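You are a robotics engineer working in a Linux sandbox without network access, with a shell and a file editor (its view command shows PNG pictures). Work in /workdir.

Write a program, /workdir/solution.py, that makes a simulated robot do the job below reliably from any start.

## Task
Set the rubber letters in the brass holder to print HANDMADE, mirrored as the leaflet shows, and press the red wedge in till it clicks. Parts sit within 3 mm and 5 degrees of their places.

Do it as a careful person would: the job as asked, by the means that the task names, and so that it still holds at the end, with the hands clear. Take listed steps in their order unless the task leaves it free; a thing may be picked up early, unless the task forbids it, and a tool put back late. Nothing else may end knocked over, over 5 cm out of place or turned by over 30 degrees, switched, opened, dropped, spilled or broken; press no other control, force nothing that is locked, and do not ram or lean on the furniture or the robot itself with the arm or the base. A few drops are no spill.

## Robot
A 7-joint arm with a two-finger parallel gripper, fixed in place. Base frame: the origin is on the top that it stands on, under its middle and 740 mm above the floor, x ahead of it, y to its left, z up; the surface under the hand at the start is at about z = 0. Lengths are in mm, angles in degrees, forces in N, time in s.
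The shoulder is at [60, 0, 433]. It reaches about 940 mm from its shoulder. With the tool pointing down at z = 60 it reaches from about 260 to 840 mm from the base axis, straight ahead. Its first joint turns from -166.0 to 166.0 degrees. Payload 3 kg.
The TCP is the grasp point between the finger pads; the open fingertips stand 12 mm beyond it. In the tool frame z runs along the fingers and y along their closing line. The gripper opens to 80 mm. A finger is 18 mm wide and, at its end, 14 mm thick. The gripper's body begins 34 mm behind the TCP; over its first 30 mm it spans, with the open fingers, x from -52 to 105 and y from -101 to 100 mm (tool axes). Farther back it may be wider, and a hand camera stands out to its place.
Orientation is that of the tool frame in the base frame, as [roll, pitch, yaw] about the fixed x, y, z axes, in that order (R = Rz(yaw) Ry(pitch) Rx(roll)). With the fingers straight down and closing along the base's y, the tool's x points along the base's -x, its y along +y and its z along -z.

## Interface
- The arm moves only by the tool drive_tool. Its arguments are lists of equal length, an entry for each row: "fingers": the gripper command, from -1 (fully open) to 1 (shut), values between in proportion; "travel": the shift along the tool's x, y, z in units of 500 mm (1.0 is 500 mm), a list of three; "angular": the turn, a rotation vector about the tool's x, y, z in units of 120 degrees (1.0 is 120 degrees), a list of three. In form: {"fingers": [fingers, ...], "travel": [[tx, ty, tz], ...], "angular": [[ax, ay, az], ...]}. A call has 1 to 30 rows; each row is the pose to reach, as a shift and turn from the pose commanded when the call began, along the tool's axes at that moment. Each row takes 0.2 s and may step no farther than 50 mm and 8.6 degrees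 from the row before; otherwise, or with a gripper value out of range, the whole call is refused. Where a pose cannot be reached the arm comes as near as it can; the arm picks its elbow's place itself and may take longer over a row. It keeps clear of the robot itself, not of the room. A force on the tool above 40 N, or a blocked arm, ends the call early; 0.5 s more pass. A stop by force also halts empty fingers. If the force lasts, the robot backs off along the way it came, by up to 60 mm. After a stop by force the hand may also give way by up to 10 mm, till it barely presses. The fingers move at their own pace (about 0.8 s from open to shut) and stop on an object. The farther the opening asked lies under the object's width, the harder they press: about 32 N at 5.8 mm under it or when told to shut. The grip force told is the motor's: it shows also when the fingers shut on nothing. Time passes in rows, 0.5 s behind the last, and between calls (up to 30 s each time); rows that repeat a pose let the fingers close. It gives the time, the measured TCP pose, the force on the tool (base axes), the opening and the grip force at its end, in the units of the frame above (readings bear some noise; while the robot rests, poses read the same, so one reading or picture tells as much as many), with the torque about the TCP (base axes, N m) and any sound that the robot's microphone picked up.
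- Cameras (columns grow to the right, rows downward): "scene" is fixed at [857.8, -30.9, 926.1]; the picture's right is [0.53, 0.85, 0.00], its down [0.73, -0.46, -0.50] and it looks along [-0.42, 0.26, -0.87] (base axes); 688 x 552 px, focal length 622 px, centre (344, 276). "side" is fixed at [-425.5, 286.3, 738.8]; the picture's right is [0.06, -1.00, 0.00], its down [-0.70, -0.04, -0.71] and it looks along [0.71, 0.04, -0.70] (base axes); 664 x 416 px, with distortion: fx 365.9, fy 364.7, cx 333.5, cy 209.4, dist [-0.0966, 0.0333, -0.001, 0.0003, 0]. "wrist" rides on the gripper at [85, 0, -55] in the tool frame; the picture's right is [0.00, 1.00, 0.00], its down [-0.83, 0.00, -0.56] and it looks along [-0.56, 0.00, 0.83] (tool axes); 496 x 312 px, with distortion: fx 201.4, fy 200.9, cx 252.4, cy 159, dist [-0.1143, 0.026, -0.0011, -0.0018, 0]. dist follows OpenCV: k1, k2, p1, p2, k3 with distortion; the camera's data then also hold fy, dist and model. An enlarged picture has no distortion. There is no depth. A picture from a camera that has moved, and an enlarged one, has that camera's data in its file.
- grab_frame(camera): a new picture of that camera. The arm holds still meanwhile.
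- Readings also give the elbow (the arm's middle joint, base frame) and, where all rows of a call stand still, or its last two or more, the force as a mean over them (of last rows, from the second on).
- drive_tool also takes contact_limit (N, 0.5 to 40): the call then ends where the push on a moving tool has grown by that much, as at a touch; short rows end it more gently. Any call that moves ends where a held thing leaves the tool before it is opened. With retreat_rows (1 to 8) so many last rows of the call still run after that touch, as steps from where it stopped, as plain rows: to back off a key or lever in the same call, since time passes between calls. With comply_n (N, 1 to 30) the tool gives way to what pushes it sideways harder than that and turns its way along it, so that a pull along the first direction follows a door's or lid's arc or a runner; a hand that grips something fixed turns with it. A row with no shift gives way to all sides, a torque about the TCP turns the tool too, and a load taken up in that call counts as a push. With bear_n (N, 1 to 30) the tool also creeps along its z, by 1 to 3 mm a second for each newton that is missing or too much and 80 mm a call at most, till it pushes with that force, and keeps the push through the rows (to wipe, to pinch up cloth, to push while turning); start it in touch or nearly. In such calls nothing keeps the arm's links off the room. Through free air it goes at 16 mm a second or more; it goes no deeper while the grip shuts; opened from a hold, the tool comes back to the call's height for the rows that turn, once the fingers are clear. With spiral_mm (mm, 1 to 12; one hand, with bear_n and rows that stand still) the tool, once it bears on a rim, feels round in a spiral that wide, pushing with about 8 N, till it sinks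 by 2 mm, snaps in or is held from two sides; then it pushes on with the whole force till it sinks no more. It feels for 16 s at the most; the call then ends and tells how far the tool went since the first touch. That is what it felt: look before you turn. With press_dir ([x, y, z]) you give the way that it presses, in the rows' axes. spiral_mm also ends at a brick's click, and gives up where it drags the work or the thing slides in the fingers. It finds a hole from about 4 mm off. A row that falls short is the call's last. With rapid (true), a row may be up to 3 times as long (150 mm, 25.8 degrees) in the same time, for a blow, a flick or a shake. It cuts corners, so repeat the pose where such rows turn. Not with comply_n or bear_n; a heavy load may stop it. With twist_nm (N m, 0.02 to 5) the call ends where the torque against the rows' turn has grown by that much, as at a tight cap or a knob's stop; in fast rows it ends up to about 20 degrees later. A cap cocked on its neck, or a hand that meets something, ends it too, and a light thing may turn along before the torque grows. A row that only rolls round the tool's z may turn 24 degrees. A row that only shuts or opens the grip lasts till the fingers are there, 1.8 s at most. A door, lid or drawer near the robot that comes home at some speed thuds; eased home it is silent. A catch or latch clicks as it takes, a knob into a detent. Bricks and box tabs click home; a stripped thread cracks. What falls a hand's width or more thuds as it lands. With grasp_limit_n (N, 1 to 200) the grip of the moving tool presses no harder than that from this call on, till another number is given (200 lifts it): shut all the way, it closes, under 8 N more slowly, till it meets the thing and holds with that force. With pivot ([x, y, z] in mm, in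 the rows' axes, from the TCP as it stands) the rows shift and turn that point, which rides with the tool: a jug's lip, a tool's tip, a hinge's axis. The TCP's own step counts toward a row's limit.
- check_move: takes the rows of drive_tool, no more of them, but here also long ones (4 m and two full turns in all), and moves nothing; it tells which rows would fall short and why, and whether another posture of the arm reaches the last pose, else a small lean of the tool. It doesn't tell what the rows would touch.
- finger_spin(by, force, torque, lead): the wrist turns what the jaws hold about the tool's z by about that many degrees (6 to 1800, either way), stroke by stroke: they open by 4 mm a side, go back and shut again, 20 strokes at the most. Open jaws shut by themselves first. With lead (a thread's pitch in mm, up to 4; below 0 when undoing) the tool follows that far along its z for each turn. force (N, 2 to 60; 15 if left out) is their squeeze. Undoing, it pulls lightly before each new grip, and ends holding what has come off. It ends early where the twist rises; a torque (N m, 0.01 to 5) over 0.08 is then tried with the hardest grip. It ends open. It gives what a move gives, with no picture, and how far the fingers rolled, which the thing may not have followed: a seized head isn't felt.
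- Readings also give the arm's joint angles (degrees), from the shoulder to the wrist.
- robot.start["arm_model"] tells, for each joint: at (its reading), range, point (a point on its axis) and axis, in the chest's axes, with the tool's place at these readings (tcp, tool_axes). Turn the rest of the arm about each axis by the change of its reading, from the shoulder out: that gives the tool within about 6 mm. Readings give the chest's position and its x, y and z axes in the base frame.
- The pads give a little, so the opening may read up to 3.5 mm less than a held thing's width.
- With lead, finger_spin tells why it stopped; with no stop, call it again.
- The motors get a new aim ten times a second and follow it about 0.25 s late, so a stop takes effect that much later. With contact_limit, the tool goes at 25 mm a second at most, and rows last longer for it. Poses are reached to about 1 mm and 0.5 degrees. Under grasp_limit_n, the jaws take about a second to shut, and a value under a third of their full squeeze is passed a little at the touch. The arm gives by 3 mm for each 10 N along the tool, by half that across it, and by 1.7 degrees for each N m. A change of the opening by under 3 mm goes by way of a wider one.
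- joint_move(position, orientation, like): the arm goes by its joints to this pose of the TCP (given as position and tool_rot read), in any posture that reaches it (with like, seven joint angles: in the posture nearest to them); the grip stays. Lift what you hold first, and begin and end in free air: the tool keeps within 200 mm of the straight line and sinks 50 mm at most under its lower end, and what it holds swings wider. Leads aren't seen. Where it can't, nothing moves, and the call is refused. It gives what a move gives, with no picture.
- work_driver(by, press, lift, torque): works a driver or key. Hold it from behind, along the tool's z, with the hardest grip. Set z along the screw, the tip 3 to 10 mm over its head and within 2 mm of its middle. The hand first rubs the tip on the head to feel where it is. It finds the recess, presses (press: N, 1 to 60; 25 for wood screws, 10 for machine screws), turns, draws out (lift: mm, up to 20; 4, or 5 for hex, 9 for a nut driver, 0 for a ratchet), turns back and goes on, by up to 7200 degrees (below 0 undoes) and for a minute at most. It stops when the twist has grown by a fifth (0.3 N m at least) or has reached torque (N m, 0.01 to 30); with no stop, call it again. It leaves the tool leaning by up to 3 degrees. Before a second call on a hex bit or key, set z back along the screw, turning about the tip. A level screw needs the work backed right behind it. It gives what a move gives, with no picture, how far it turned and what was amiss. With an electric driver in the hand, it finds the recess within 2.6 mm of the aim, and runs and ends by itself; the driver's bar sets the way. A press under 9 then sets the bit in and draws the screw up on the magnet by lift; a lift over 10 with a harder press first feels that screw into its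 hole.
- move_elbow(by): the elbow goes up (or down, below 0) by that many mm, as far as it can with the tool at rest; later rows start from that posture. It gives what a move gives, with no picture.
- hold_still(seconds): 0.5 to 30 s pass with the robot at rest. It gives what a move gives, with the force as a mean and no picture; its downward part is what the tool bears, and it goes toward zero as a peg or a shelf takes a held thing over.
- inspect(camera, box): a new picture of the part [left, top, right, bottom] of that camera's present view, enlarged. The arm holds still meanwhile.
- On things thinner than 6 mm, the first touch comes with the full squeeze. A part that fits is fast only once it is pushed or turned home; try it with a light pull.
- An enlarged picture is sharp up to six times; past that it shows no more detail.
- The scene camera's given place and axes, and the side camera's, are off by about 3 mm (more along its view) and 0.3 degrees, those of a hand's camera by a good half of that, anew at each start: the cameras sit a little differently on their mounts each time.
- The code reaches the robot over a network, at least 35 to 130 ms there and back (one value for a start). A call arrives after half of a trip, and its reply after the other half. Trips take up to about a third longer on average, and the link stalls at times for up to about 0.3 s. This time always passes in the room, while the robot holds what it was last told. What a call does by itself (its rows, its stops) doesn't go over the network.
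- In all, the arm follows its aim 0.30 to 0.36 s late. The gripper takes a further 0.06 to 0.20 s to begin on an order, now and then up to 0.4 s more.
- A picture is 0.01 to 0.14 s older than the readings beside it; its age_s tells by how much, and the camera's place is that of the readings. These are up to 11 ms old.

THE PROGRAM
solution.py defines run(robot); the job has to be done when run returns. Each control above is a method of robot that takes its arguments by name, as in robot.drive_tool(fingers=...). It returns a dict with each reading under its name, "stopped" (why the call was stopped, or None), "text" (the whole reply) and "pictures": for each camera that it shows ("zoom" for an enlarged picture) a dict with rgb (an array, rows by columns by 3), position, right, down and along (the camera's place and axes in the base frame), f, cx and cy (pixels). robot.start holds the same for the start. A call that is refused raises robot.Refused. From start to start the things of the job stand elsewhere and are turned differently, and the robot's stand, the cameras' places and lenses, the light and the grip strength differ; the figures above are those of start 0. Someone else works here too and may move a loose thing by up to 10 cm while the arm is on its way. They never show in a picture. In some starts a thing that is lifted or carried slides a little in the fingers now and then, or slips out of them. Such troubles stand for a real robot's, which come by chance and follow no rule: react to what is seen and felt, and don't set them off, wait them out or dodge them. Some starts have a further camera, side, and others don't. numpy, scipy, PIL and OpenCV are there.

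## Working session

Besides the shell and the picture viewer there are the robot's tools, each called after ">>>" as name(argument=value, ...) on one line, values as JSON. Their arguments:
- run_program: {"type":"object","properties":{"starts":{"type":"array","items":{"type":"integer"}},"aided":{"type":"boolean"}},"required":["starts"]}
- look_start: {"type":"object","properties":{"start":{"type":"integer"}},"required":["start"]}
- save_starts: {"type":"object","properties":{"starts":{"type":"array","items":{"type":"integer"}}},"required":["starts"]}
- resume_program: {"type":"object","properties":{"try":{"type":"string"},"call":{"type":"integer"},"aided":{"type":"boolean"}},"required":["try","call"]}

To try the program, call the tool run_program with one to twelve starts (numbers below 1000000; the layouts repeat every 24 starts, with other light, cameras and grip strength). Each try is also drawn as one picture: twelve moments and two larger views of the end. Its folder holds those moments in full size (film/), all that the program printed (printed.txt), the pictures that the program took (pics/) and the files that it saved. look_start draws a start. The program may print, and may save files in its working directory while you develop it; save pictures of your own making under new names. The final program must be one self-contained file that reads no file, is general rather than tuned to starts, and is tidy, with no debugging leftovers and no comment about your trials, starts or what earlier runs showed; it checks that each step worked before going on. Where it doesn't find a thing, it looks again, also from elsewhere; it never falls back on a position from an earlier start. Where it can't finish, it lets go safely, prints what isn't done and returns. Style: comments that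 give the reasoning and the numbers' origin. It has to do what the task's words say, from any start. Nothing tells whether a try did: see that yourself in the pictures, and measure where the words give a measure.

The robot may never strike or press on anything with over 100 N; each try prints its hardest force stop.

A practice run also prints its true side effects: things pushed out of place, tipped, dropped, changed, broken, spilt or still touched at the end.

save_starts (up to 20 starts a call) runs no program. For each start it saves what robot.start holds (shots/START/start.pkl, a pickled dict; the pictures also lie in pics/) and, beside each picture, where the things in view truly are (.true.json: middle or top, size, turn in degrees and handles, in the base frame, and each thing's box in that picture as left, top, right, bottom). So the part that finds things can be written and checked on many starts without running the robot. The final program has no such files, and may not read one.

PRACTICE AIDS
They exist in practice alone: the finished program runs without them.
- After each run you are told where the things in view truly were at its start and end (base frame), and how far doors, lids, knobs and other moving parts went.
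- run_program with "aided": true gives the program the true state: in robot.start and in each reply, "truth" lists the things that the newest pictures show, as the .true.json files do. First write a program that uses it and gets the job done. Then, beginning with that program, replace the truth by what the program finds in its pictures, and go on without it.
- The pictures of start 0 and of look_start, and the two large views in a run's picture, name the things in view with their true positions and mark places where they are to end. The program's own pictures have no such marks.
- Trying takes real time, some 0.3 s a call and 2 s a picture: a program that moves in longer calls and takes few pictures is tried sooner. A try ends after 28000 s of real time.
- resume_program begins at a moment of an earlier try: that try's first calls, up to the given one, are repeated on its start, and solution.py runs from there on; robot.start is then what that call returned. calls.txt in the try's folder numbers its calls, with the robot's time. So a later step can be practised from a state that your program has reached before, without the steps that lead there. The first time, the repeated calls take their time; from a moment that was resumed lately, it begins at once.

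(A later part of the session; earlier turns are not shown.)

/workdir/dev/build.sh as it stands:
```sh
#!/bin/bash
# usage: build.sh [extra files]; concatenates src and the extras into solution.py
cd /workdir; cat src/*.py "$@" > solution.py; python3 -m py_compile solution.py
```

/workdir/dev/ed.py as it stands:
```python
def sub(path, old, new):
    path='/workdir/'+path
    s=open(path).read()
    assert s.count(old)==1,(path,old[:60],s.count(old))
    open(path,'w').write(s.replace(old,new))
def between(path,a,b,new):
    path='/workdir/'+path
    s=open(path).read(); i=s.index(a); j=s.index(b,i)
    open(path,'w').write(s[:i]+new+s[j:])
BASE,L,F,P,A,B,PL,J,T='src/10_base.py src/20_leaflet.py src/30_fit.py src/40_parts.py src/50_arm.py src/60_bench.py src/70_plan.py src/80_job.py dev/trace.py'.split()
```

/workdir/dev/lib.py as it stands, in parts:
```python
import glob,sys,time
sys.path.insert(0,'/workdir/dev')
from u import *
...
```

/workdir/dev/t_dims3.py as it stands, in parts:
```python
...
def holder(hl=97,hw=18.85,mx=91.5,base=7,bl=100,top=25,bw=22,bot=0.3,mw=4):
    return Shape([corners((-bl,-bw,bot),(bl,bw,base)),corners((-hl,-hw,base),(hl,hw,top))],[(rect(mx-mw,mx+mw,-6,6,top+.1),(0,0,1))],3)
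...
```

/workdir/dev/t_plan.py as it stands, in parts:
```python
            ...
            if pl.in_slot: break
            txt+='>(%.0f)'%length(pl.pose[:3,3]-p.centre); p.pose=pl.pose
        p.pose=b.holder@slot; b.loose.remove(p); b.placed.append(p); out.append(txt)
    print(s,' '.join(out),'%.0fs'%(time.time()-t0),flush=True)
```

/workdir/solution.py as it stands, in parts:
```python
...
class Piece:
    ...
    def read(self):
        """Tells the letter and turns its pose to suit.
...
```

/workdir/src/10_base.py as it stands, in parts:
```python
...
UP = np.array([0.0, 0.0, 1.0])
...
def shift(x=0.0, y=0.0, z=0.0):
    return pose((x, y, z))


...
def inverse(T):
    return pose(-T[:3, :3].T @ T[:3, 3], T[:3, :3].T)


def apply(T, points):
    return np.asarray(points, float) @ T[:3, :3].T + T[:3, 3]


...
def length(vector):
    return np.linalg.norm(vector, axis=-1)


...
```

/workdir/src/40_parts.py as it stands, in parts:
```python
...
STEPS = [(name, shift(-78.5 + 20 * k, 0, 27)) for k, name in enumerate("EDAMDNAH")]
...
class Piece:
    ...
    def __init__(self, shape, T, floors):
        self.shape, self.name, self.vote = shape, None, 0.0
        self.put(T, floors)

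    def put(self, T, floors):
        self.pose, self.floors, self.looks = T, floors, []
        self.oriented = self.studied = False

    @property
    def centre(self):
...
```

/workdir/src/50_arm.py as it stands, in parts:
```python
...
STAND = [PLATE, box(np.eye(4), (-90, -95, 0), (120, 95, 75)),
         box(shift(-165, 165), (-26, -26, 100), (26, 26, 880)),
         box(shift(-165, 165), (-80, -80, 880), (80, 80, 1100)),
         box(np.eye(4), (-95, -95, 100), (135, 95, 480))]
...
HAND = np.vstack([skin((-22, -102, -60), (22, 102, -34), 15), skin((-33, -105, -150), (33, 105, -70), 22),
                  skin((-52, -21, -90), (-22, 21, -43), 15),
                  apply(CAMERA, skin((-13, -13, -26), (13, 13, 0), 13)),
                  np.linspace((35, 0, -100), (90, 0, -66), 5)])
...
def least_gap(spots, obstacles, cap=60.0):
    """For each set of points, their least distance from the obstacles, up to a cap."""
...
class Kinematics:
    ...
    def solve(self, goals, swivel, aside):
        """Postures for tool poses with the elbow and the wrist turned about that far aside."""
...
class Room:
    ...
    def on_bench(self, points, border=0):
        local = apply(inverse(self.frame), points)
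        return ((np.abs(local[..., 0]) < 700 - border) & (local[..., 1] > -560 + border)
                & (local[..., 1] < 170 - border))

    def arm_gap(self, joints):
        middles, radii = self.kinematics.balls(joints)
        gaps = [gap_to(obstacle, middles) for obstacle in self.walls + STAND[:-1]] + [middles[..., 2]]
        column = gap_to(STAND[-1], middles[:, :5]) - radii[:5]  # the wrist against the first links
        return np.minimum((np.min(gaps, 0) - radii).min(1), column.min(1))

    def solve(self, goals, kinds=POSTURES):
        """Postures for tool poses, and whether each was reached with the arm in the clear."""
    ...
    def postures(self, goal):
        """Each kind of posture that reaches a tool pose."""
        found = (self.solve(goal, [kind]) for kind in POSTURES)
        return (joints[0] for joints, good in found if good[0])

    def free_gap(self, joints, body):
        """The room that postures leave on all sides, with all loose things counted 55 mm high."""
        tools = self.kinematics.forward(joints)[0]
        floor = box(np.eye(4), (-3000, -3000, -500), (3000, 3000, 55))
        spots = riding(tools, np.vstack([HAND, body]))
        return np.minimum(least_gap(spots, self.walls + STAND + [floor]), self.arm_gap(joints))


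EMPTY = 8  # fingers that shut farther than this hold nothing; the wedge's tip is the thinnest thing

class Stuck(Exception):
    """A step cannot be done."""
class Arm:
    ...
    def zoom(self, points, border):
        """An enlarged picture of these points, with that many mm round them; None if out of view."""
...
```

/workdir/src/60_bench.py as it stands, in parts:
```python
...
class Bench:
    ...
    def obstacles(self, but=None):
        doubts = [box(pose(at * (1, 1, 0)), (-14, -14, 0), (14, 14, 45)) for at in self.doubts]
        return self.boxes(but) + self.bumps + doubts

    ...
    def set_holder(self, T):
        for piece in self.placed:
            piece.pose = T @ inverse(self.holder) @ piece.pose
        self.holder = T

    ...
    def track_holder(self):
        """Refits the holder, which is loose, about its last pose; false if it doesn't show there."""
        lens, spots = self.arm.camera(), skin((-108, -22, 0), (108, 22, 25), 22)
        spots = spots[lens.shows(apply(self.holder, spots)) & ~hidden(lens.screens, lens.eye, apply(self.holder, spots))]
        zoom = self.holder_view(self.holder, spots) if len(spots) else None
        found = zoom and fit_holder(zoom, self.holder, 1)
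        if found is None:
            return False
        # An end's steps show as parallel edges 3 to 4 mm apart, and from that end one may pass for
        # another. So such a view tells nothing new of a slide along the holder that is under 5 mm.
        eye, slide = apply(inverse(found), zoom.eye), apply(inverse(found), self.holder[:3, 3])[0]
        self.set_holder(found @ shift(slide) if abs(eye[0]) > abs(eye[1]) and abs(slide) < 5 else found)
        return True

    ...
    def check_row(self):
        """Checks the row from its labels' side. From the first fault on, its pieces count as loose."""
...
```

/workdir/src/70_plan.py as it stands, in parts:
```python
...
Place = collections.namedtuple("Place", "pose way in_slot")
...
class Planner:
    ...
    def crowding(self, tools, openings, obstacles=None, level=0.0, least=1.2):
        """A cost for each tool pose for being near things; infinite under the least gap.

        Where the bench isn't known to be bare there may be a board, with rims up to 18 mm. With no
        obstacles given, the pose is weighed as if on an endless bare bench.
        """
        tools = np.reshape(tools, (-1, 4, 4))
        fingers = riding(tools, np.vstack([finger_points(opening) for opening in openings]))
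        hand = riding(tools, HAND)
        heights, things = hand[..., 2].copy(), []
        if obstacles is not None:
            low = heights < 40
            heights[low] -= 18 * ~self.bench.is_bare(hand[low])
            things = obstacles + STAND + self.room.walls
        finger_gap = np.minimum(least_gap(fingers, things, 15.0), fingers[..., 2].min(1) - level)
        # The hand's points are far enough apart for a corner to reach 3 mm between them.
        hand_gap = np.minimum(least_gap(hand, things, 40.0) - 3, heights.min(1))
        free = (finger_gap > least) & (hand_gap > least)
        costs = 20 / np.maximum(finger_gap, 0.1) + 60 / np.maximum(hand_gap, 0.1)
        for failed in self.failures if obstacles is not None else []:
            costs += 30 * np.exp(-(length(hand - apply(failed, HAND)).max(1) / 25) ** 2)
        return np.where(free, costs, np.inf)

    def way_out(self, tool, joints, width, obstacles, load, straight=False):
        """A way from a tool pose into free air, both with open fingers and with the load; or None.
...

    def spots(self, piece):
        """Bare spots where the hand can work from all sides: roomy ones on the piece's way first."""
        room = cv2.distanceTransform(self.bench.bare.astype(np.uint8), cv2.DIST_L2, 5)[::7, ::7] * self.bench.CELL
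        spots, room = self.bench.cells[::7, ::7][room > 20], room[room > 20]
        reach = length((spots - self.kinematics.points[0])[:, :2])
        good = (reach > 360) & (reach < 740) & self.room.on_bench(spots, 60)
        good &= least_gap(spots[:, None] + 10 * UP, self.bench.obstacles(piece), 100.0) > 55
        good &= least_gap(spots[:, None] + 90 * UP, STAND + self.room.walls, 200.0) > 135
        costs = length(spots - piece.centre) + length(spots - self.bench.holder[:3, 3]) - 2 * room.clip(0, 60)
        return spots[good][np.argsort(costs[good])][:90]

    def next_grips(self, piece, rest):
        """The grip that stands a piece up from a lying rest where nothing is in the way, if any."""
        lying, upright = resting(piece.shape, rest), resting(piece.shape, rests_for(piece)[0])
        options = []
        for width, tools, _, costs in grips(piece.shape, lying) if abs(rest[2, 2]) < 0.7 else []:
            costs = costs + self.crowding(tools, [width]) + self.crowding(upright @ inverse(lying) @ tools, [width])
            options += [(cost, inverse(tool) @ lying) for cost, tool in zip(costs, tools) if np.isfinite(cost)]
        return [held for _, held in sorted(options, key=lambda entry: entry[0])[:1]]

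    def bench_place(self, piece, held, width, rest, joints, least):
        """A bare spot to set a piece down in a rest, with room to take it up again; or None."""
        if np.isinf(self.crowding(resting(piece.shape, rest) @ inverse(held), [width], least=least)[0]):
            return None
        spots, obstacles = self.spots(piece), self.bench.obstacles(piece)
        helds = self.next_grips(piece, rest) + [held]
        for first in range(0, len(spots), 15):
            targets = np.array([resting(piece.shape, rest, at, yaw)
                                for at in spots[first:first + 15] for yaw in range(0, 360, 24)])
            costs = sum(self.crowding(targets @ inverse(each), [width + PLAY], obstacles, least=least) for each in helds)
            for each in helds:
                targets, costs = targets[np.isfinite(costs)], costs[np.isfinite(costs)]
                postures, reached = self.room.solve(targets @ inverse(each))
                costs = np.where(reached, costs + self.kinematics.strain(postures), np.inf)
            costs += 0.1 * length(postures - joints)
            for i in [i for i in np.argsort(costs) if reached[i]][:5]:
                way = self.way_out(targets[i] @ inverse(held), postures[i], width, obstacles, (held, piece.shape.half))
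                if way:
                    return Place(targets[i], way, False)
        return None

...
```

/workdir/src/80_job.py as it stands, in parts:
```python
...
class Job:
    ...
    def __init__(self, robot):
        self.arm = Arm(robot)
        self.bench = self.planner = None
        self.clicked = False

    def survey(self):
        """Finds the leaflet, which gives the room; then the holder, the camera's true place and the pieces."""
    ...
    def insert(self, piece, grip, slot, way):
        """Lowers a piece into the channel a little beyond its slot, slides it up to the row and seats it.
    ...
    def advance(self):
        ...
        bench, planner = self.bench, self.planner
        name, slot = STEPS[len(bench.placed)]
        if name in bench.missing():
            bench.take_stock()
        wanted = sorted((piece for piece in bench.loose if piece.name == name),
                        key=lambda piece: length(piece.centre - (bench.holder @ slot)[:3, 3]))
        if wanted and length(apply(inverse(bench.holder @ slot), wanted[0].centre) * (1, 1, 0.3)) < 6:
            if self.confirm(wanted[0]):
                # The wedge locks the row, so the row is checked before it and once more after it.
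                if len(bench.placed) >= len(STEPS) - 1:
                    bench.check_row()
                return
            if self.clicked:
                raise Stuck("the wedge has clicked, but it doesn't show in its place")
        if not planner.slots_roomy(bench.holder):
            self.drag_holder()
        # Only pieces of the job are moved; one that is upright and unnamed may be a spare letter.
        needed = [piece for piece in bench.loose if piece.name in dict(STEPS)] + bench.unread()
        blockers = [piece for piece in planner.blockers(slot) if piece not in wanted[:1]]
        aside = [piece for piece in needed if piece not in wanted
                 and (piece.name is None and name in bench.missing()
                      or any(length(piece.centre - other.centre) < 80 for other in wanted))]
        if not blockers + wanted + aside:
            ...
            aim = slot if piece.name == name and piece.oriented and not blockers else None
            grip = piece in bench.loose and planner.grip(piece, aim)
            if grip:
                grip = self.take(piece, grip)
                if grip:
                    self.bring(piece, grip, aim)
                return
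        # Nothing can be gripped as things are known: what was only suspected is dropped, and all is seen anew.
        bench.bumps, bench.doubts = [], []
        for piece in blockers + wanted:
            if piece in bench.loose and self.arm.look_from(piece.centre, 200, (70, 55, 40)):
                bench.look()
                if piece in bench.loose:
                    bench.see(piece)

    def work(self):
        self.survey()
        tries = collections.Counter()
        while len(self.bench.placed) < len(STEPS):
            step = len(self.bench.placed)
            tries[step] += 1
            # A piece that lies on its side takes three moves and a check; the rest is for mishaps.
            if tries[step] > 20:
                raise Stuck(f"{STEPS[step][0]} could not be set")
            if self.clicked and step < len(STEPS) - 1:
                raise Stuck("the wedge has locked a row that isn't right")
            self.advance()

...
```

```bash
cd /workdir; cat > /tmp/e3.py <<'EOF'
import sys; sys.path.insert(0,'/workdir/dev')
from ed import *
sub(A,'''    def arm_gap(self, joints):
''','''    def arm_gap(self, joints, floor=0):
''')
sub(A,"+ [middles[..., 2]]","+ [middles[..., 2] - floor]")
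sub(A,"self.arm_gap(joints))\n\n\nEMPTY","self.arm_gap(joints, 55))\n\n\nEMPTY")
sub(B,'''        # An end's steps show as parallel edges 3 to 4 mm apart, and from that end one may pass for
        # another. So such a view tells nothing new of a slide along the holder that is under 5 mm.
        eye, slide = apply(inverse(found), zoom.eye), apply(inverse(found), self.holder[:3, 3])[0]
        self.set_holder(found @ shift(slide) if abs(eye[0]) > abs(eye[1]) and abs(slide) < 5 else found)
''','''        # An end's steps show as parallel edges 3 to 4 mm apart, and one may pass for another. So a
        # slide along the holder that is under 5 mm counts only in part, and not at all seen from an end.
        eye, slide = apply(inverse(found), zoom.eye), apply(inverse(found), self.holder[:3, 3])[0]
        doubt = 0 if abs(slide) > 5 else 1 if abs(eye[0]) > abs(eye[1]) else 0.6
        self.set_holder(found @ shift(doubt * slide))
''')
sub(PL,'''        free = (finger_gap > least) & (hand_gap > least)
        costs = 20 / np.maximum(finger_gap, 0.1) + 60 / np.maximum(hand_gap, 0.1)
        for failed in self.failures if obstacles is not None else []:
            costs += 30 * np.exp(-(length(hand - apply(failed, HAND)).max(1) / 25) ** 2)
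        return np.where(free, costs, np.inf)
''','''        # A pose that has failed once is dear, and one that has failed twice is out.
        failed = sum(np.exp(-(length(hand - apply(failure, HAND)).max(1) / 25) ** 2)
                     for failure in self.failures if obstacles is not None)
        free = (finger_gap > least) & (hand_gap > least) & (failed < 1.3)
        costs = 20 / np.maximum(finger_gap, 0.1) + 60 / np.maximum(hand_gap, 0.1) + 30 * failed
        return np.where(free, costs, np.inf)
''')
between(PL,'    def spots(self, piece):','    def next_grips','''    def spots(self, piece):
        """Bare spots where the hand can work from all sides, the roomiest first.

        Where the piece has been before comes last: had that spot served, it wouldn't be moved again.
        """
        room = cv2.distanceTransform(self.bench.bare.astype(np.uint8), cv2.DIST_L2, 5)[::7, ::7] * self.bench.CELL
        spots, room = self.bench.cells[::7, ::7][room > 20], room[room > 20]
        reach = length((spots - self.kinematics.points[0])[:, :2])
        # The hand reaches 105 mm to each side; tilted, it and the wrist reach 250 mm out.
        to_things = least_gap(spots[:, None] + 10 * UP, self.bench.obstacles(piece), 130.0)
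        to_walls = least_gap(spots[:, None] + 90 * UP, STAND + self.room.walls, 280.0)
        good = (reach > 360) & (reach < 740) & self.room.on_bench(spots, 60) & (to_things > 55) & (to_walls > 135)
        costs = (0.25 * (length(spots - piece.centre) + length(spots - self.bench.holder[:3, 3]))
                 + 0.3 * np.abs(reach - 540) - room.clip(0, 90) - to_things - 0.7 * to_walls
                 + 500 * (length(spots[:, None] - np.array(piece.sites)).min(1) < 70))
        return spots[good][np.argsort(costs[good])][:90]

''')
sub(PL,'''            for i in [i for i in np.argsort(costs) if reached[i]][:5]:
                way = self.way_out(targets[i] @ inverse(held), postures[i], width, obstacles, (held, piece.shape.half))
                if way:
                    return Place(targets[i], way, False)
''','''            for target in [targets[i] for i in np.argsort(costs) if reached[i]][:5]:
                tools = target @ np.linalg.inv(helds)
                ways = [self.way_out(tool, posture, width, obstacles, (each, piece.shape.half))
                        for tool, posture, each in zip(tools, self.room.solve(tools)[0], helds)]
                if all(ways):
                    return Place(target, ways[-1], False)
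''')
sub(P,'''        self.shape, self.name, self.vote = shape, None, 0.0
''','''        self.shape, self.name, self.vote = shape, None, 0.0
        self.sites = []  # where it was found, and where it was put since
''')
sub(P,'''        self.oriented = self.studied = False
''','''        self.oriented = self.studied = False
        self.sites.append(T[:3, 3])
''')
sub(J,'''        self.clicked = False
''','''        self.clicked = False
        self.row_checks = 0
''')
sub(J,'''                # The wedge locks the row, so the row is checked before it and once more after it.
                if len(bench.placed) >= len(STEPS) - 1:
                    bench.check_row()
                return
            if self.clicked:
                raise Stuck("the wedge has clicked, but it doesn't show in its place")
''','''                planner.failures = []
                # The wedge locks the row, so the row is checked before it and once more after it.
                # A piece that passes its own check time and again is not doubted for ever.
                if len(bench.placed) >= len(STEPS) - 1 and self.row_checks < 5:
                    self.row_checks += 1
                    bench.check_row()
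                return
        if self.clicked:
            raise Stuck(f"the wedge has locked the row, but {name} doesn't show in its place")
''')
sub(J,'''            if self.clicked and step < len(STEPS) - 1:
                raise Stuck("the wedge has locked a row that isn't right")
''','')
sub(J,"        bench.bumps, bench.doubts = [], []\n","        bench.bumps, bench.doubts, planner.failures = [], [], []\n")
sub('dev/t_plan.py',"p.t=t;","p.t=t; p.sites=[p.centre];")
sub('dev/t_plan.py',"p.pose=pl.pose\n","p.pose=pl.pose; p.sites.append(p.centre)\n")
sub('dev/t_17.py',"p.pose=pl.pose\n","p.pose=pl.pose; p.sites.append(p.centre)\n")
EOF
python /tmp/e3.py; cd dev; OMP_NUM_THREADS=1 python t_17.py; (OMP_NUM_THREADS=1 python t_plan.py "range(0,24,2)" > /tmp/p0.txt 2>&1 & OMP_NUM_THREADS=1 python t_plan.py "range(1,24,2)" > /tmp/p1.txt 2>&1; wait); sort -n /tmp/p0.txt /tmp/p1.txt
```

```text
[  17.   -0.   12.    0. -120.   -0.] [  16.57   38.     16.49  121.99   34.4    34.64 -136.36] True [519.69  72.98  18.     0.     0.    24.  ] [14.99 57.55 -1.7  84.52 -7.93 97.32 -7.26] False 3.5780820846557617
[  2.   0.  13. 180.   0.   0.] [   6.14   28.72    2.01  140.08   -4.97   11.25 -191.21] True [225.97 320.23  27.     0.     0.   -23.  ] [ 62.27  22.05  -0.   158.64   0.    -0.7  -94.73] True 2.507249593734741
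[38.45 24.78 13.24  4.02 -2.7  -6.78 -8.1  -6.56 -2.11  5.28 12.04 17.96] [104.22  90.61  77.61  65.33  53.87  43.31  33.92  26.82  22.36  20.6   21.35  24.24] [106.94  94.36  83.88  75.63  69.72  66.26  65.29  66.88  71.05  77.79  87.09  98.88]
[array([ 71.79,  17.18, -27.33, 154.43, -13.77,   3.57,  65.97]), array([114.7 ,  48.62, -57.72, 158.99,  12.21,  -0.79,  88.82]), array([106.5,  54.9, -47.9, 154.8,  13.1,  -5.6,  92.7])] 0.919386625289917
0 DRAG [15.  0.  0.] E:y+0 D:y+0 A:y+0 M:y-10 D~:z+0>(154)y-30>(80)y+0 N:y+0 A:y+20 H:y-10 w:y-10 28s
1 E:y+10/ D:y+0 A:y+0 M:y+0/ D:y+0 N:y+0 A:y+10 H:y+0 w:y+0 17s
2 E:x+30>(522)y+0 D:y+0 A~:y-30>(146)y+0 M:y+0 D:y+0 N:y+30 A:y+0/ H:y-10 w:y-10 19s
3 E:y+40/ D:y+0 A:y-10 M:y+0 D:y+0 N:y-10 A:y+0 H:y+50 w~:y-20>(313)y-30 20s
4 E:y+0 D:y+0 A:y+0 M:y+0 D:y+0 N:y+0 A:y+0 H:y+0 w:y+30 15s
5 E:y+0 D:y+0 A:y+0 M:y+0 D:y+0 N:y+0 A:y+0 H~:y-30>(248)y+0 w:x+40>(274)y+1 19s
6 E:y+0 D:y+0 A:y+0 M:y+0 D~:y+50 N~:y-30>(199)y+0 A:y+0 H:y+0 w:y+0 15s
7 E:y+0 D:y+0 A:y+0 M~:y-30>(294)y+0 D:y+0 N:y+0 A:y+0 H:y+0 w:y+0 16s
8 E:y+0 D:y+0 A:y+0 M:x+0>(236)y+0 D~:y+45 N:y+0 A:y+0 H:y-30 w:y+0 12s
9 E:y+0 D:y+0 A~:z-10>(341)y-30>(188)y+0 M:y+0 D:y+10 N~:y-20>(227)y-30>(143)y+0 A:y+0 H:y+0 w:x-30>(197)y+1 30s
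10 E:y+40 D:y+0 A:y+0 M:y+0 D:y-30/ N:y+0 A:x+50/>(278)y+0 H:y+0 w:y+0 14s
11 E:y+0 D~:y-30>(209)y+0 A~:y-30>(144)y+0 M:y+0 D:y+30 N:y+30 A:y+0 H:y+0 w~:y-30 23s
12 E:y+0 D:y+0 A:y-20 M:y+20 D:y+0 N:y+0 A:y-10 H:y+0 w~:y-5>(314)y-1 14s
13 E:y+45 D:y-30K>(178)y+0 A~:y-20>(403)y-30>(224)y+0 M:y+0 D:y+0 N:y+0 A:y+0 H:y+0 w:y+0 33s
14 E:y+0 D:y+0 A:y+0K/>(359)y+0 M:y+0 D:y+0 N:y+0 A:y+0 H:x-10>(111)y+0 w:y+0 23s
15 E:y+30 D:y+0 A:y+0 M:y-20 D:y+30/ N:y+0 A:y-10 H:y+0 w:y-10 16s
16 E:y+0 D:y+0 A:y+0 M:y+0 D:y+0 N:y+0 A:y+0 H:y+0 w:y+30 17s
17 E:y+0 D:y+0 A:y+0 M~:y-30>(272)y+0 D:x+40>(329)y+0 N:y+30 A:y+0 H:y+0 w:y+0 22s
18 E:y+0 D:y+0 A~:y+50>(471)y+0 M:y+10 D:y+0 N:y+0 A:y+0 H:y+0 w:y+0 20s
19 E:y+0 D:y+0 A:y+0 M:y+0 D:y+0 N:y-20 A:y+0 H:y+0 w:y+0 15s
20 E:y+0 D:y+0 A:y+0 M:y-10 D:y+0 N:y+0 A:y+0 H:y+10 w:y+30 13s
21 E:y+10 D:y+0 A:y+0 M:x-20>(292)y+0 D:y+40 N:y+0 A:y+0 H:y+0 w:y+0 19s
22 E:y+0 D:y+0 A:y-30 M:y+0 D:y+0 N:y+0 A:y+0 H:y+0 w:y+0 16s
23 E:y+30K>(572)y+0 D:y+0 A:y+0 M:y+0 D:y+0 N:y+0 A:y-10 H:y-20 w:y+30 18s
```

```bash
cd /workdir; dev/build.sh dev/trace.py; python -c "import ast;ast.parse(open('solution.py').read())"
```

```text
(no output)
```

>>> run_program(starts=[41,45,51,48,31,38,43,33,37,29,35,47], aided=true)

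```text
start 41: the program ran to its end; ended at 865 s after 536 calls; force stops 0; side effects: none; picture: runs/021_start41/film.png
truly, at the start (base frame, mm): brass letter holder middle [243.0, 313.0, 13.0], turned -23.0 degrees; rubber letter e middle [271.0, 133.0, 18.0], turned 176.0 degrees; rubber letter d middle [775.0, 262.0, 18.0], turned -111.0 degrees; rubber letter a middle [618.0, 373.0, 18.0], turned 106.0 degrees; rubber letter m middle [457.0, 338.0, 10.0], turned 136.0 degrees; rubber letter d middle [200.0, 179.0, 18.0], turned -47.0 degrees; rubber letter n middle [553.0, 416.0, 18.0], turned 22.0 degrees; rubber letter a middle [335.0, 225.0, 18.0], turned 14.0 degrees; rubber letter h middle [7.0, 401.0, 18.0], turned 9.0 degrees; red wedge middle [407.0, 39.0, 22.0], turned -125.0 degrees; word stamp leaflet middle [299.0, 517.0, 133.0], turned 1.0 degrees; rubber letter t middle [-1.0, 278.0, 24.0], turned -9.0 degrees; first letter board middle [-6.0, 243.0, 6.0], turned -9.0 degrees; album leaflet middle [280.0, 534.0, 743.0], turned 0.0 degrees
truly, at the end (base frame, mm): brass letter holder middle [243.0, 313.0, 13.0], turned -23.0 degrees; rubber letter e middle [171.0, 343.0, 27.0], turned -23.0 degrees; rubber letter d middle [244.0, 312.0, 27.0], turned -23.0 degrees; rubber letter a middle [282.0, 297.0, 27.0], turned -23.0 degrees; rubber letter m middle [226.0, 320.0, 27.0], turned -23.0 degrees; rubber letter d middle [189.0, 336.0, 27.0], turned -23.0 degrees; rubber letter n middle [263.0, 304.0, 27.0], turned -23.0 degrees; rubber letter a middle [208.0, 328.0, 27.0], turned -23.0 degrees; rubber letter h middle [300.0, 290.0, 27.0], turned -23.0 degrees; red wedge middle [317.0, 282.0, 31.0], turned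 -23.0 degrees; word stamp leaflet middle [299.0, 517.0, 133.0], turned 1.0 degrees; rubber letter t middle [-1.0, 278.0, 24.0], turned -9.0 degrees; second letter board middle [570.0, 242.0, 9.0], turned -1.0 degrees; rubber letter s middle [-12.0, 209.0, 24.0], turned -9.0 degrees; first letter board middle [-6.0, 243.0, 6.0], turned -9.0 degrees; rubber letter r middle [631.0, 277.0, 24.0], turned -1.0 degrees
HANDMADE is set, and the wedge has clicked in.
pictures 142 real 1486 cpu 173 drops []

start 45: the program ran to its end; ended at 1209 s after 699 calls; force stops 0; side effects: none; picture: runs/021_start45/film.png
truly, at the start (base frame, mm): brass letter holder middle [259.0, 302.0, 13.0], turned 75.0 degrees; rubber letter e middle [363.0, 296.0, 18.0], turned 98.0 degrees; rubber letter d middle [525.0, 225.0, 24.0], turned 75.0 degrees; rubber letter a middle [527.0, 279.0, 24.0], turned -132.0 degrees; rubber letter m middle [846.0, 154.0, 18.0], turned -64.0 degrees; rubber letter d middle [228.0, 71.0, 18.0], turned 45.0 degrees; rubber letter n middle [423.0, 93.0, 18.0], turned 143.0 degrees; rubber letter a middle [445.0, 339.0, 18.0], turned -114.0 degrees; rubber letter h middle [136.0, 396.0, 18.0], turned 55.0 degrees; red wedge middle [705.0, 85.0, 22.0], turned 133.0 degrees; word stamp leaflet middle [380.0, 525.0, 133.0], turned 0.0 degrees; second letter board middle [647.0, 254.0, 9.0], turned 5.0 degrees; rubber letter r middle [703.0, 294.0, 24.0], turned 5.0 degrees; rubber letter o middle [710.0, 224.0, 24.0], turned 5.0 degrees; album leaflet middle [380.0, 534.0, 743.0], turned 0.0 degrees
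truly, at the end (base frame, mm): brass letter holder middle [259.0, 302.0, 13.0], turned 75.0 degrees; rubber letter e middle [239.0, 228.0, 27.0], turned 75.0 degrees; rubber letter d middle [525.0, 225.0, 24.0], turned 75.0 degrees; rubber letter a middle [493.0, 66.0, 18.0], turned -120.0 degrees; rubber letter m middle [846.0, 154.0, 18.0], turned -64.0 degrees; rubber letter d middle [245.0, 247.0, 27.0], turned 75.0 degrees; rubber letter n middle [423.0, 93.0, 18.0], turned 143.0 degrees; rubber letter a middle [690.0, -17.0, 18.0], turned -144.0 degrees; rubber letter h middle [136.0, 396.0, 18.0], turned 55.0 degrees; red wedge middle [705.0, 85.0, 22.0], turned 133.0 degrees; rubber letter t middle [92.0, 301.0, 24.0], turned 0.0 degrees; rubber letter s middle [93.0, 231.0, 24.0], turned 0.0 degrees; first letter board middle [93.0, 266.0, 6.0], turned 0.0 degrees; word stamp leaflet middle [380.0, 525.0, 133.0], turned 0.0 degrees
Not finished: A could not be set. Not done: A, M, D, N, A, H, wedge.
pictures 185 real 1948 cpu 331 drops []

start 51: the program ran to its end; ended at 836 s after 494 calls; force stops 0; side effects: none; picture: runs/021_start51/film.png
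truly, at the start (base frame, mm): brass letter holder middle [317.0, 115.0, 13.0], turned 90.0 degrees; rubber letter e middle [16.0, 227.0, 24.0], turned 92.0 degrees; rubber letter d middle [441.0, 114.0, 18.0], turned -132.0 degrees; rubber letter a middle [706.0, 461.0, 18.0], turned -90.0 degrees; rubber letter m middle [495.0, 224.0, 18.0], turned -26.0 degrees; rubber letter d middle [260.0, 346.0, 18.0], turned -100.0 degrees; rubber letter n middle [257.0, 232.0, 18.0], turned 36.0 degrees; rubber letter a middle [485.0, 329.0, 18.0], turned -152.0 degrees; rubber letter h middle [108.0, 487.0, 18.0], turned -150.0 degrees; red wedge middle [781.0, 347.0, 7.0], turned -168.0 degrees; word stamp leaflet middle [358.0, 519.0, 133.0], turned 2.0 degrees; rubber letter t middle [115.0, 292.0, 24.0], turned -3.0 degrees; rubber letter s middle [112.0, 222.0, 24.0], turned -3.0 degrees; first letter board middle [114.0, 257.0, 6.0], turned -3.0 degrees
truly, at the end (base frame, mm): brass letter holder middle [317.0, 115.0, 13.0], turned 90.0 degrees; rubber letter e middle [317.0, 37.0, 27.0], turned 90.0 degrees; rubber letter d middle [317.0, 57.0, 27.0], turned 90.0 degrees; rubber letter a middle [317.0, 157.0, 27.0], turned 90.0 degrees; rubber letter m middle [317.0, 97.0, 27.0], turned 90.0 degrees; rubber letter d middle [317.0, 117.0, 27.0], turned 90.0 degrees; rubber letter n middle [317.0, 137.0, 27.0], turned 90.0 degrees; rubber letter a middle [317.0, 77.0, 27.0], turned 90.0 degrees; rubber letter h middle [317.0, 177.0, 27.0], turned 90.0 degrees; red wedge middle [317.0, 196.0, 31.0], turned 90.0 degrees; rubber letter s middle [112.0, 222.0, 24.0], turned -3.0 degrees; rubber letter t middle [115.0, 292.0, 24.0], turned -3.0 degrees; first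 letter board middle [114.0, 257.0, 6.0], turned -3.0 degrees; word stamp leaflet middle [358.0, 519.0, 133.0], turned 2.0 degrees; second letter board middle [676.0, 234.0, 9.0], turned -3.0 degrees
HANDMADE is set, and the wedge has clicked in.
pictures 136 real 1530 cpu 190 drops []

start 48: the program ran to its end; ended at 860 s after 529 calls; force stops 0; side effects: none; picture: runs/021_start48/film.png
truly, at the start (base frame, mm): brass letter holder middle [248.0, 230.0, 13.0], turned -77.0 degrees; rubber letter e middle [20.0, 511.0, 18.0], turned 175.0 degrees; rubber letter d middle [359.0, 190.0, 18.0], turned -39.0 degrees; rubber letter a middle [438.0, 362.0, 18.0], turned -45.0 degrees; rubber letter m middle [781.0, 310.0, 18.0], turned 59.0 degrees; rubber letter d middle [-102.0, 318.0, 10.0], turned 9.0 degrees; rubber letter n middle [668.0, 431.0, 18.0], turned 127.0 degrees; rubber letter a middle [175.0, 226.0, 18.0], turned 64.0 degrees; rubber letter h middle [205.0, 402.0, 18.0], turned 35.0 degrees; red wedge middle [668.0, 219.0, 28.0], turned -61.0 degrees; word stamp leaflet middle [337.0, 565.0, 133.0], turned -2.0 degrees; rubber letter s middle [33.0, 282.0, 24.0], turned 11.0 degrees; second letter board middle [614.0, 293.0, 9.0], turned 0.0 degrees; rubber letter t middle [20.0, 351.0, 24.0], turned 11.0 degrees; first letter board middle [27.0, 316.0, 6.0], turned 11.0 degrees; rubber letter r middle [674.0, 329.0, 24.0], turned 0.0 degrees
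truly, at the end (base frame, mm): brass letter holder middle [262.0, 229.0, 13.0], turned -77.0 degrees; rubber letter e middle [245.0, 305.0, 27.0], turned -77.0 degrees; rubber letter d middle [250.0, 286.0, 27.0], turned -77.0 degrees; rubber letter a middle [271.0, 188.0, 27.0], turned -78.0 degrees; rubber letter m middle [258.0, 246.0, 27.0], turned -77.0 degrees; rubber letter d middle [263.0, 227.0, 27.0], turned -77.0 degrees; rubber letter n middle [267.0, 207.0, 27.0], turned -77.0 degrees; rubber letter a middle [254.0, 266.0, 27.0], turned -77.0 degrees; rubber letter h middle [276.0, 168.0, 27.0], turned -77.0 degrees; red wedge middle [280.0, 150.0, 31.0], turned -77.0 degrees; rubber letter s middle [33.0, 282.0, 24.0], turned 11.0 degrees; rubber letter t middle [20.0, 351.0, 24.0], turned 11.0 degrees; first letter board middle [27.0, 316.0, 6.0], turned 11.0 degrees; word stamp leaflet middle [337.0, 565.0, 133.0], turned -2.0 degrees; second letter board middle [614.0, 293.0, 9.0], turned 0.0 degrees
HANDMADE is set, and the wedge has clicked in.
pictures 136 real 1494 cpu 175 drops [array([-85.8, 473.4,  93.1])]

start 31: the program ran to its end; ended at 727 s after 452 calls; force stops 0; side effects: none; picture: runs/021_start31/film.png
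truly, at the start (base frame, mm): brass letter holder middle [403.0, 516.0, 13.0], turned -30.0 degrees; rubber letter e middle [297.0, 415.0, 18.0], turned -120.0 degrees; rubber letter d middle [224.0, 597.0, 18.0], turned -83.0 degrees; rubber letter a middle [465.0, 643.0, 24.0], turned 108.0 degrees; rubber letter m middle [384.0, 621.0, 10.0], turned -16.0 degrees; rubber letter d middle [336.0, 445.0, 18.0], turned 34.0 degrees; rubber letter n middle [512.0, 545.0, 18.0], turned -168.0 degrees; rubber letter a middle [339.0, 232.0, 18.0], turned -164.0 degrees; rubber letter h middle [194.0, 445.0, 18.0], turned -99.0 degrees; red wedge middle [316.0, 694.0, 22.0], turned 98.0 degrees; word stamp leaflet middle [103.0, 702.0, 133.0], turned 49.0 degrees; rubber letter s middle [122.0, 292.0, 24.0], turned 45.0 degrees; rubber letter t middle [73.0, 342.0, 24.0], turned 45.0 degrees; first letter board middle [98.0, 317.0, 6.0], turned 45.0 degrees; second letter board middle [514.0, 708.0, 9.0], turned 47.0 degrees
truly, at the end (base frame, mm): brass letter holder middle [402.0, 516.0, 13.0], turned -30.0 degrees; rubber letter e middle [335.0, 555.0, 27.0], turned -30.0 degrees; rubber letter d middle [404.0, 515.0, 27.0], turned -30.0 degrees; rubber letter a middle [369.0, 535.0, 27.0], turned -30.0 degrees; rubber letter m middle [387.0, 525.0, 27.0], turned -30.0 degrees; rubber letter d middle [352.0, 544.0, 27.0], turned -30.0 degrees; rubber letter n middle [421.0, 505.0, 27.0], turned -30.0 degrees; rubber letter a middle [439.0, 495.0, 27.0], turned -30.0 degrees; rubber letter h middle [456.0, 485.0, 27.0], turned -30.0 degrees; red wedge middle [473.0, 476.0, 31.0], turned -29.0 degrees; second letter board middle [514.0, 708.0, 9.0], turned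 47.0 degrees; rubber letter o middle [581.0, 728.0, 24.0], turned 47.0 degrees; word stamp leaflet middle [103.0, 702.0, 133.0], turned 49.0 degrees; rubber letter r middle [530.0, 776.0, 24.0], turned 47.0 degrees; rubber letter s middle [122.0, 292.0, 24.0], turned 45.0 degrees; rubber letter t middle [73.0, 342.0, 24.0], turned 45.0 degrees
HANDMADE is set, and the wedge has clicked in.
pictures 129 real 1348 cpu 153 drops []

start 38: the program ran to its end; ended at 797 s after 483 calls; force stops 0; side effects: none; picture: runs/021_start38/film.png
truly, at the start (base frame, mm): brass letter holder middle [321.0, 255.0, 13.0], turned -75.0 degrees; rubber letter e middle [448.0, 304.0, 18.0], turned -61.0 degrees; rubber letter d middle [445.0, 395.0, 18.0], turned 77.0 degrees; rubber letter a middle [718.0, 536.0, 18.0], turned -31.0 degrees; rubber letter m middle [558.0, 259.0, 18.0], turned 94.0 degrees; rubber letter d middle [317.0, 397.0, 18.0], turned -129.0 degrees; rubber letter n middle [457.0, 189.0, 18.0], turned 103.0 degrees; rubber letter a middle [-46.0, 335.0, 18.0], turned -140.0 degrees; rubber letter h middle [162.0, 485.0, 18.0], turned 142.0 degrees; red wedge middle [492.0, 384.0, 22.0], turned -89.0 degrees; rubber letter s middle [145.0, 265.0, 24.0], turned -2.0 degrees; second letter board middle [732.0, 283.0, 9.0], turned 0.0 degrees; rubber letter t middle [147.0, 335.0, 24.0], turned -2.0 degrees
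truly, at the end (base frame, mm): brass letter holder middle [321.0, 255.0, 13.0], turned -75.0 degrees; rubber letter e middle [301.0, 330.0, 27.0], turned -75.0 degrees; rubber letter d middle [322.0, 253.0, 27.0], turned -75.0 degrees; rubber letter a middle [332.0, 214.0, 27.0], turned -75.0 degrees; rubber letter m middle [317.0, 272.0, 27.0], turned -75.0 degrees; rubber letter d middle [306.0, 311.0, 27.0], turned -75.0 degrees; rubber letter n middle [327.0, 234.0, 27.0], turned -75.0 degrees; rubber letter a middle [311.0, 292.0, 27.0], turned -75.0 degrees; rubber letter h middle [337.0, 195.0, 27.0], turned -75.0 degrees; red wedge middle [342.0, 177.0, 31.0], turned -75.0 degrees; rubber letter s middle [145.0, 265.0, 24.0], turned -2.0 degrees; rubber letter t middle [147.0, 335.0, 24.0], turned -2.0 degrees; first letter board middle [146.0, 300.0, 6.0], turned -2.0 degrees; word stamp leaflet middle [426.0, 571.0, 133.0], turned -3.0 degrees
HANDMADE is set, and the wedge has clicked in.
pictures 133 real 1396 cpu 158 drops []

start 43: the program ran to its end; ended at 773 s after 482 calls; force stops 0; side effects: none; picture: runs/021_start43/film.png
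truly, at the start (base frame, mm): brass letter holder middle [511.0, 301.0, 13.0], turned -159.0 degrees; rubber letter e middle [404.0, 135.0, 18.0], turned -21.0 degrees; rubber letter d middle [502.0, 152.0, 18.0], turned 116.0 degrees; rubber letter a middle [671.0, 177.0, 24.0], turned -30.0 degrees; rubber letter m middle [661.0, 110.0, 18.0], turned -171.0 degrees; rubber letter d middle [259.0, 391.0, 18.0], turned 64.0 degrees; rubber letter n middle [754.0, 377.0, 18.0], turned -84.0 degrees; rubber letter a middle [370.0, 359.0, 18.0], turned 34.0 degrees; rubber letter h middle [331.0, 149.0, 18.0], turned -139.0 degrees; red wedge middle [651.0, 385.0, 22.0], turned -82.0 degrees
truly, at the end (base frame, mm): brass letter holder middle [511.0, 301.0, 13.0], turned -159.0 degrees; rubber letter e middle [584.0, 329.0, 27.0], turned -159.0 degrees; rubber letter d middle [565.0, 322.0, 27.0], turned -159.0 degrees; rubber letter a middle [472.0, 286.0, 27.0], turned -159.0 degrees; rubber letter m middle [528.0, 307.0, 27.0], turned -159.0 degrees; rubber letter d middle [509.0, 300.0, 27.0], turned -159.0 degrees; rubber letter n middle [490.0, 293.0, 27.0], turned -159.0 degrees; rubber letter a middle [546.0, 314.0, 27.0], turned -159.0 degrees; rubber letter h middle [453.0, 278.0, 27.0], turned -159.0 degrees; red wedge middle [435.0, 272.0, 31.0], turned -159.0 degrees; word stamp leaflet middle [483.0, 530.0, 133.0], turned -1.0 degrees; second letter board middle [758.0, 235.0, 9.0], turned 1.0 degrees; rubber letter r middle [817.0, 271.0, 24.0], turned 1.0 degrees; rubber letter t middle [185.0, 277.0, 24.0], turned -2.0 degrees; rubber letter o middle [819.0, 201.0, 24.0], turned 1.0 degrees; rubber letter s middle [183.0, 207.0, 24.0], turned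 -2.0 degrees
HANDMADE is set, and the wedge has clicked in.
pictures 142 real 1387 cpu 164 drops [array([450.6, 274.7, 127. ]), array([430.3, 180. , 102.4]), array([328.2, 148.2, 101.9])]

start 33: the program ran to its end; ended at 929 s after 593 calls; force stops 0; side effects: none; picture: runs/021_start33/film.png
truly, at the start (base frame, mm): brass letter holder middle [461.0, 156.0, 13.0], turned 117.0 degrees; rubber letter e middle [361.0, 127.0, 18.0], turned 62.0 degrees; rubber letter d middle [674.0, 153.0, 18.0], turned -120.0 degrees; rubber letter a middle [662.0, 368.0, 10.0], turned 27.0 degrees; rubber letter m middle [476.0, 297.0, 18.0], turned 160.0 degrees; rubber letter d middle [237.0, 211.0, 24.0], turned -111.0 degrees; rubber letter n middle [848.0, 167.0, 10.0], turned -151.0 degrees; rubber letter a middle [224.0, 370.0, 18.0], turned 102.0 degrees; rubber letter h middle [355.0, 219.0, 18.0], turned -121.0 degrees; red wedge middle [884.0, 137.0, 22.0], turned 124.0 degrees; second letter board middle [733.0, 265.0, 9.0], turned 2.0 degrees; rubber letter o middle [794.0, 232.0, 24.0], turned 2.0 degrees; rubber letter r middle [793.0, 302.0, 24.0], turned 2.0 degrees
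truly, at the end (base frame, mm): brass letter holder middle [460.0, 156.0, 13.0], turned 118.0 degrees; rubber letter e middle [497.0, 87.0, 27.0], turned 118.0 degrees; rubber letter d middle [488.0, 105.0, 27.0], turned 118.0 degrees; rubber letter a middle [479.0, 123.0, 27.0], turned 118.0 degrees; rubber letter m middle [469.0, 140.0, 27.0], turned 118.0 degrees; rubber letter d middle [460.0, 158.0, 27.0], turned 118.0 degrees; rubber letter n middle [451.0, 176.0, 27.0], turned 118.0 degrees; rubber letter a middle [441.0, 194.0, 27.0], turned 118.0 degrees; rubber letter h middle [432.0, 211.0, 27.0], turned 118.0 degrees; red wedge middle [423.0, 228.0, 31.0], turned 118.0 degrees; second letter board middle [734.0, 264.0, 9.0], turned 1.0 degrees; word stamp leaflet middle [448.0, 513.0, 133.0], turned -3.0 degrees; rubber letter o middle [795.0, 230.0, 24.0], turned 1.0 degrees; rubber letter r middle [794.0, 300.0, 24.0], turned 1.0 degrees; rubber letter s middle [143.0, 209.0, 24.0], turned -5.0 degrees; rubber letter t middle [150.0, 279.0, 24.0], turned -5.0 degrees
HANDMADE is set, and the wedge has clicked in.
pictures 159 real 1556 cpu 186 drops [array([235.1, 207.9,  67.1])]

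start 37: the program ran to its end; ended at 862 s after 541 calls; force stops 0; side effects: none; picture: runs/021_start37/film.png
truly, at the start (base frame, mm): brass letter holder middle [522.0, 342.0, 13.0], turned 153.0 degrees; rubber letter e middle [66.0, 295.0, 18.0], turned -46.0 degrees; rubber letter d middle [768.0, 428.0, 18.0], turned 95.0 degrees; rubber letter a middle [753.0, 398.0, 10.0], turned -125.0 degrees; rubber letter m middle [585.0, 114.0, 18.0], turned 173.0 degrees; rubber letter d middle [136.0, 477.0, 18.0], turned -136.0 degrees; rubber letter n middle [550.0, 214.0, 18.0], turned 154.0 degrees; rubber letter a middle [396.0, 193.0, 18.0], turned 85.0 degrees; rubber letter h middle [320.0, 377.0, 18.0], turned -92.0 degrees; red wedge middle [771.0, 139.0, 22.0], turned 84.0 degrees
truly, at the end (base frame, mm): brass letter holder middle [522.0, 342.0, 13.0], turned 153.0 degrees; rubber letter e middle [592.0, 307.0, 27.0], turned 153.0 degrees; rubber letter d middle [574.0, 316.0, 27.0], turned 153.0 degrees; rubber letter a middle [485.0, 361.0, 27.0], turned 153.0 degrees; rubber letter m middle [538.0, 334.0, 27.0], turned 153.0 degrees; rubber letter d middle [520.0, 343.0, 27.0], turned 153.0 degrees; rubber letter n middle [503.0, 352.0, 27.0], turned 153.0 degrees; rubber letter a middle [556.0, 324.0, 27.0], turned 153.0 degrees; rubber letter h middle [467.0, 370.0, 27.0], turned 153.0 degrees; red wedge middle [450.0, 378.0, 31.0], turned 153.0 degrees; word stamp leaflet middle [486.0, 569.0, 133.0], turned -4.0 degrees; second letter board middle [767.0, 305.0, 9.0], turned 0.0 degrees; rubber letter r middle [827.0, 340.0, 24.0], turned 0.0 degrees; rubber letter o middle [827.0, 270.0, 24.0], turned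 0.0 degrees; rubber letter t middle [188.0, 335.0, 24.0], turned -1.0 degrees; rubber letter s middle [187.0, 265.0, 24.0], turned -1.0 degrees
HANDMADE is set, and the wedge has clicked in.
pictures 144 real 1491 cpu 170 drops []

start 29: the program ran to its end; ended at 1233 s after 738 calls; force stops 0; side effects: none; picture: runs/021_start29/film.png
truly, at the start (base frame, mm): brass letter holder middle [293.0, 447.0, 13.0], turned -2.0 degrees; rubber letter e middle [396.0, 691.0, 18.0], turned -48.0 degrees; rubber letter d middle [387.0, 392.0, 18.0], turned 89.0 degrees; rubber letter a middle [312.0, 335.0, 18.0], turned 107.0 degrees; rubber letter m middle [300.0, 592.0, 18.0], turned -16.0 degrees; rubber letter d middle [334.0, 541.0, 18.0], turned -170.0 degrees; rubber letter n middle [369.0, 71.0, 24.0], turned 65.0 degrees; rubber letter a middle [269.0, 381.0, 18.0], turned 129.0 degrees; rubber letter h middle [291.0, 628.0, 10.0], turned 73.0 degrees; red wedge middle [159.0, 229.0, 22.0], turned -44.0 degrees; second letter board middle [305.0, 183.0, 9.0], turned -90.0 degrees; rubber letter o middle [270.0, 123.0, 24.0], turned -90.0 degrees
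truly, at the end (base frame, mm): brass letter holder middle [293.0, 447.0, 13.0], turned -2.0 degrees; rubber letter e middle [215.0, 451.0, 27.0], turned -2.0 degrees; rubber letter d middle [68.0, 514.0, 18.0], turned 72.0 degrees; rubber letter a middle [312.0, 335.0, 18.0], turned 107.0 degrees; rubber letter m middle [277.0, 448.0, 27.0], turned -2.0 degrees; rubber letter d middle [235.0, 450.0, 27.0], turned -2.0 degrees; rubber letter n middle [369.0, 71.0, 24.0], turned 65.0 degrees; rubber letter a middle [255.0, 449.0, 27.0], turned -2.0 degrees; rubber letter h middle [291.0, 628.0, 10.0], turned 73.0 degrees; red wedge middle [159.0, 229.0, 22.0], turned -44.0 degrees; word stamp leaflet middle [580.0, 488.0, 133.0], turned -90.0 degrees; second letter board middle [305.0, 183.0, 9.0], turned -90.0 degrees; rubber letter o middle [270.0, 123.0, 24.0], turned -90.0 degrees; rubber letter r middle [340.0, 123.0, 24.0], turned -90.0 degrees; rubber letter t middle [328.0, 750.0, 24.0], turned -94.0 degrees; rubber letter s middle [258.0, 755.0, 24.0], turned -94.0 degrees
Not finished: D could not be set. Not done: D, N, A, H, wedge.
pictures 185 real 1958 cpu 299 drops []

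start 35: the program ran to its end; ended at 1010 s after 601 calls; force stops 0; side effects: none; picture: runs/021_start35/film.png
truly, at the start (base frame, mm): brass letter holder middle [292.0, 210.0, 13.0], turned 114.0 degrees; rubber letter e middle [50.0, 418.0, 18.0], turned -75.0 degrees; rubber letter d middle [667.0, 197.0, 10.0], turned 99.0 degrees; rubber letter a middle [535.0, 197.0, 10.0], turned 55.0 degrees; rubber letter m middle [407.0, 278.0, 18.0], turned -77.0 degrees; rubber letter d middle [135.0, 440.0, 18.0], turned 13.0 degrees; rubber letter n middle [821.0, 265.0, 18.0], turned 76.0 degrees; rubber letter a middle [438.0, 318.0, 18.0], turned -71.0 degrees; rubber letter h middle [6.0, 542.0, 18.0], turned 53.0 degrees; red wedge middle [791.0, 236.0, 7.0], turned 102.0 degrees; rubber letter o middle [682.0, 261.0, 24.0], turned 1.0 degrees; second letter board middle [622.0, 296.0, 9.0], turned 1.0 degrees
truly, at the end (base frame, mm): brass letter holder middle [292.0, 210.0, 13.0], turned 114.0 degrees; rubber letter e middle [324.0, 139.0, 27.0], turned 114.0 degrees; rubber letter d middle [291.0, 211.0, 27.0], turned 114.0 degrees; rubber letter a middle [275.0, 248.0, 27.0], turned 114.0 degrees; rubber letter m middle [299.0, 193.0, 27.0], turned 114.0 degrees; rubber letter d middle [316.0, 157.0, 27.0], turned 114.0 degrees; rubber letter n middle [283.0, 230.0, 27.0], turned 114.0 degrees; rubber letter a middle [307.0, 175.0, 27.0], turned 114.0 degrees; rubber letter h middle [266.0, 266.0, 27.0], turned 114.0 degrees; red wedge middle [259.0, 284.0, 31.0], turned 114.0 degrees; rubber letter s middle [48.0, 259.0, 24.0], turned -6.0 degrees; rubber letter t middle [56.0, 328.0, 24.0], turned -6.0 degrees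; first letter board middle [52.0, 293.0, 6.0], turned -6.0 degrees; word stamp leaflet middle [338.0, 580.0, 133.0], turned 0.0 degrees; second letter board middle [622.0, 296.0, 9.0], turned 1.0 degrees; rubber letter o middle [682.0, 261.0, 24.0], turned 1.0 degrees
HANDMADE is set, and the wedge has clicked in.
pictures 160 real 1741 cpu 212 drops [array([782.2, 219.3, 129.5])]

start 47: the program ran to its end; ended at 794 s after 492 calls; force stops 0; side effects: none; picture: runs/021_start47/film.png
truly, at the start (base frame, mm): brass letter holder middle [355.0, 52.0, 13.0], turned -148.0 degrees; rubber letter e middle [-39.0, 248.0, 18.0], turned -48.0 degrees; rubber letter d middle [511.0, 132.0, 18.0], turned -125.0 degrees; rubber letter a middle [719.0, 375.0, 18.0], turned 20.0 degrees; rubber letter m middle [595.0, 104.0, 18.0], turned -6.0 degrees; rubber letter d middle [464.0, 202.0, 18.0], turned 70.0 degrees; rubber letter n middle [278.0, 327.0, 18.0], turned 70.0 degrees; rubber letter a middle [361.0, 281.0, 18.0], turned 73.0 degrees; rubber letter h middle [62.0, 286.0, 24.0], turned -119.0 degrees; red wedge middle [856.0, 62.0, 22.0], turned -1.0 degrees; second letter board middle [696.0, 226.0, 9.0], turned 6.0 degrees; rubber letter o middle [760.0, 198.0, 24.0], turned 6.0 degrees
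truly, at the end (base frame, mm): brass letter holder middle [355.0, 52.0, 13.0], turned -147.0 degrees; rubber letter e middle [421.0, 94.0, 27.0], turned -147.0 degrees; rubber letter d middle [404.0, 83.0, 27.0], turned -147.0 degrees; rubber letter a middle [320.0, 29.0, 27.0], turned -147.0 degrees; rubber letter m middle [370.0, 62.0, 27.0], turned -147.0 degrees; rubber letter d middle [354.0, 51.0, 27.0], turned -147.0 degrees; rubber letter n middle [337.0, 40.0, 27.0], turned -147.0 degrees; rubber letter a middle [387.0, 72.0, 27.0], turned -147.0 degrees; rubber letter h middle [303.0, 19.0, 27.0], turned -147.0 degrees; red wedge middle [287.0, 8.0, 31.0], turned -148.0 degrees; rubber letter s middle [129.0, 176.0, 24.0], turned -6.0 degrees; first letter board middle [133.0, 210.0, 6.0], turned -6.0 degrees; rubber letter t middle [137.0, 245.0, 24.0], turned -6.0 degrees; second letter board middle [696.0, 226.0, 9.0], turned 6.0 degrees
HANDMADE is set, and the wedge has clicked in.
pictures 129 real 1452 cpu 166 drops []
```

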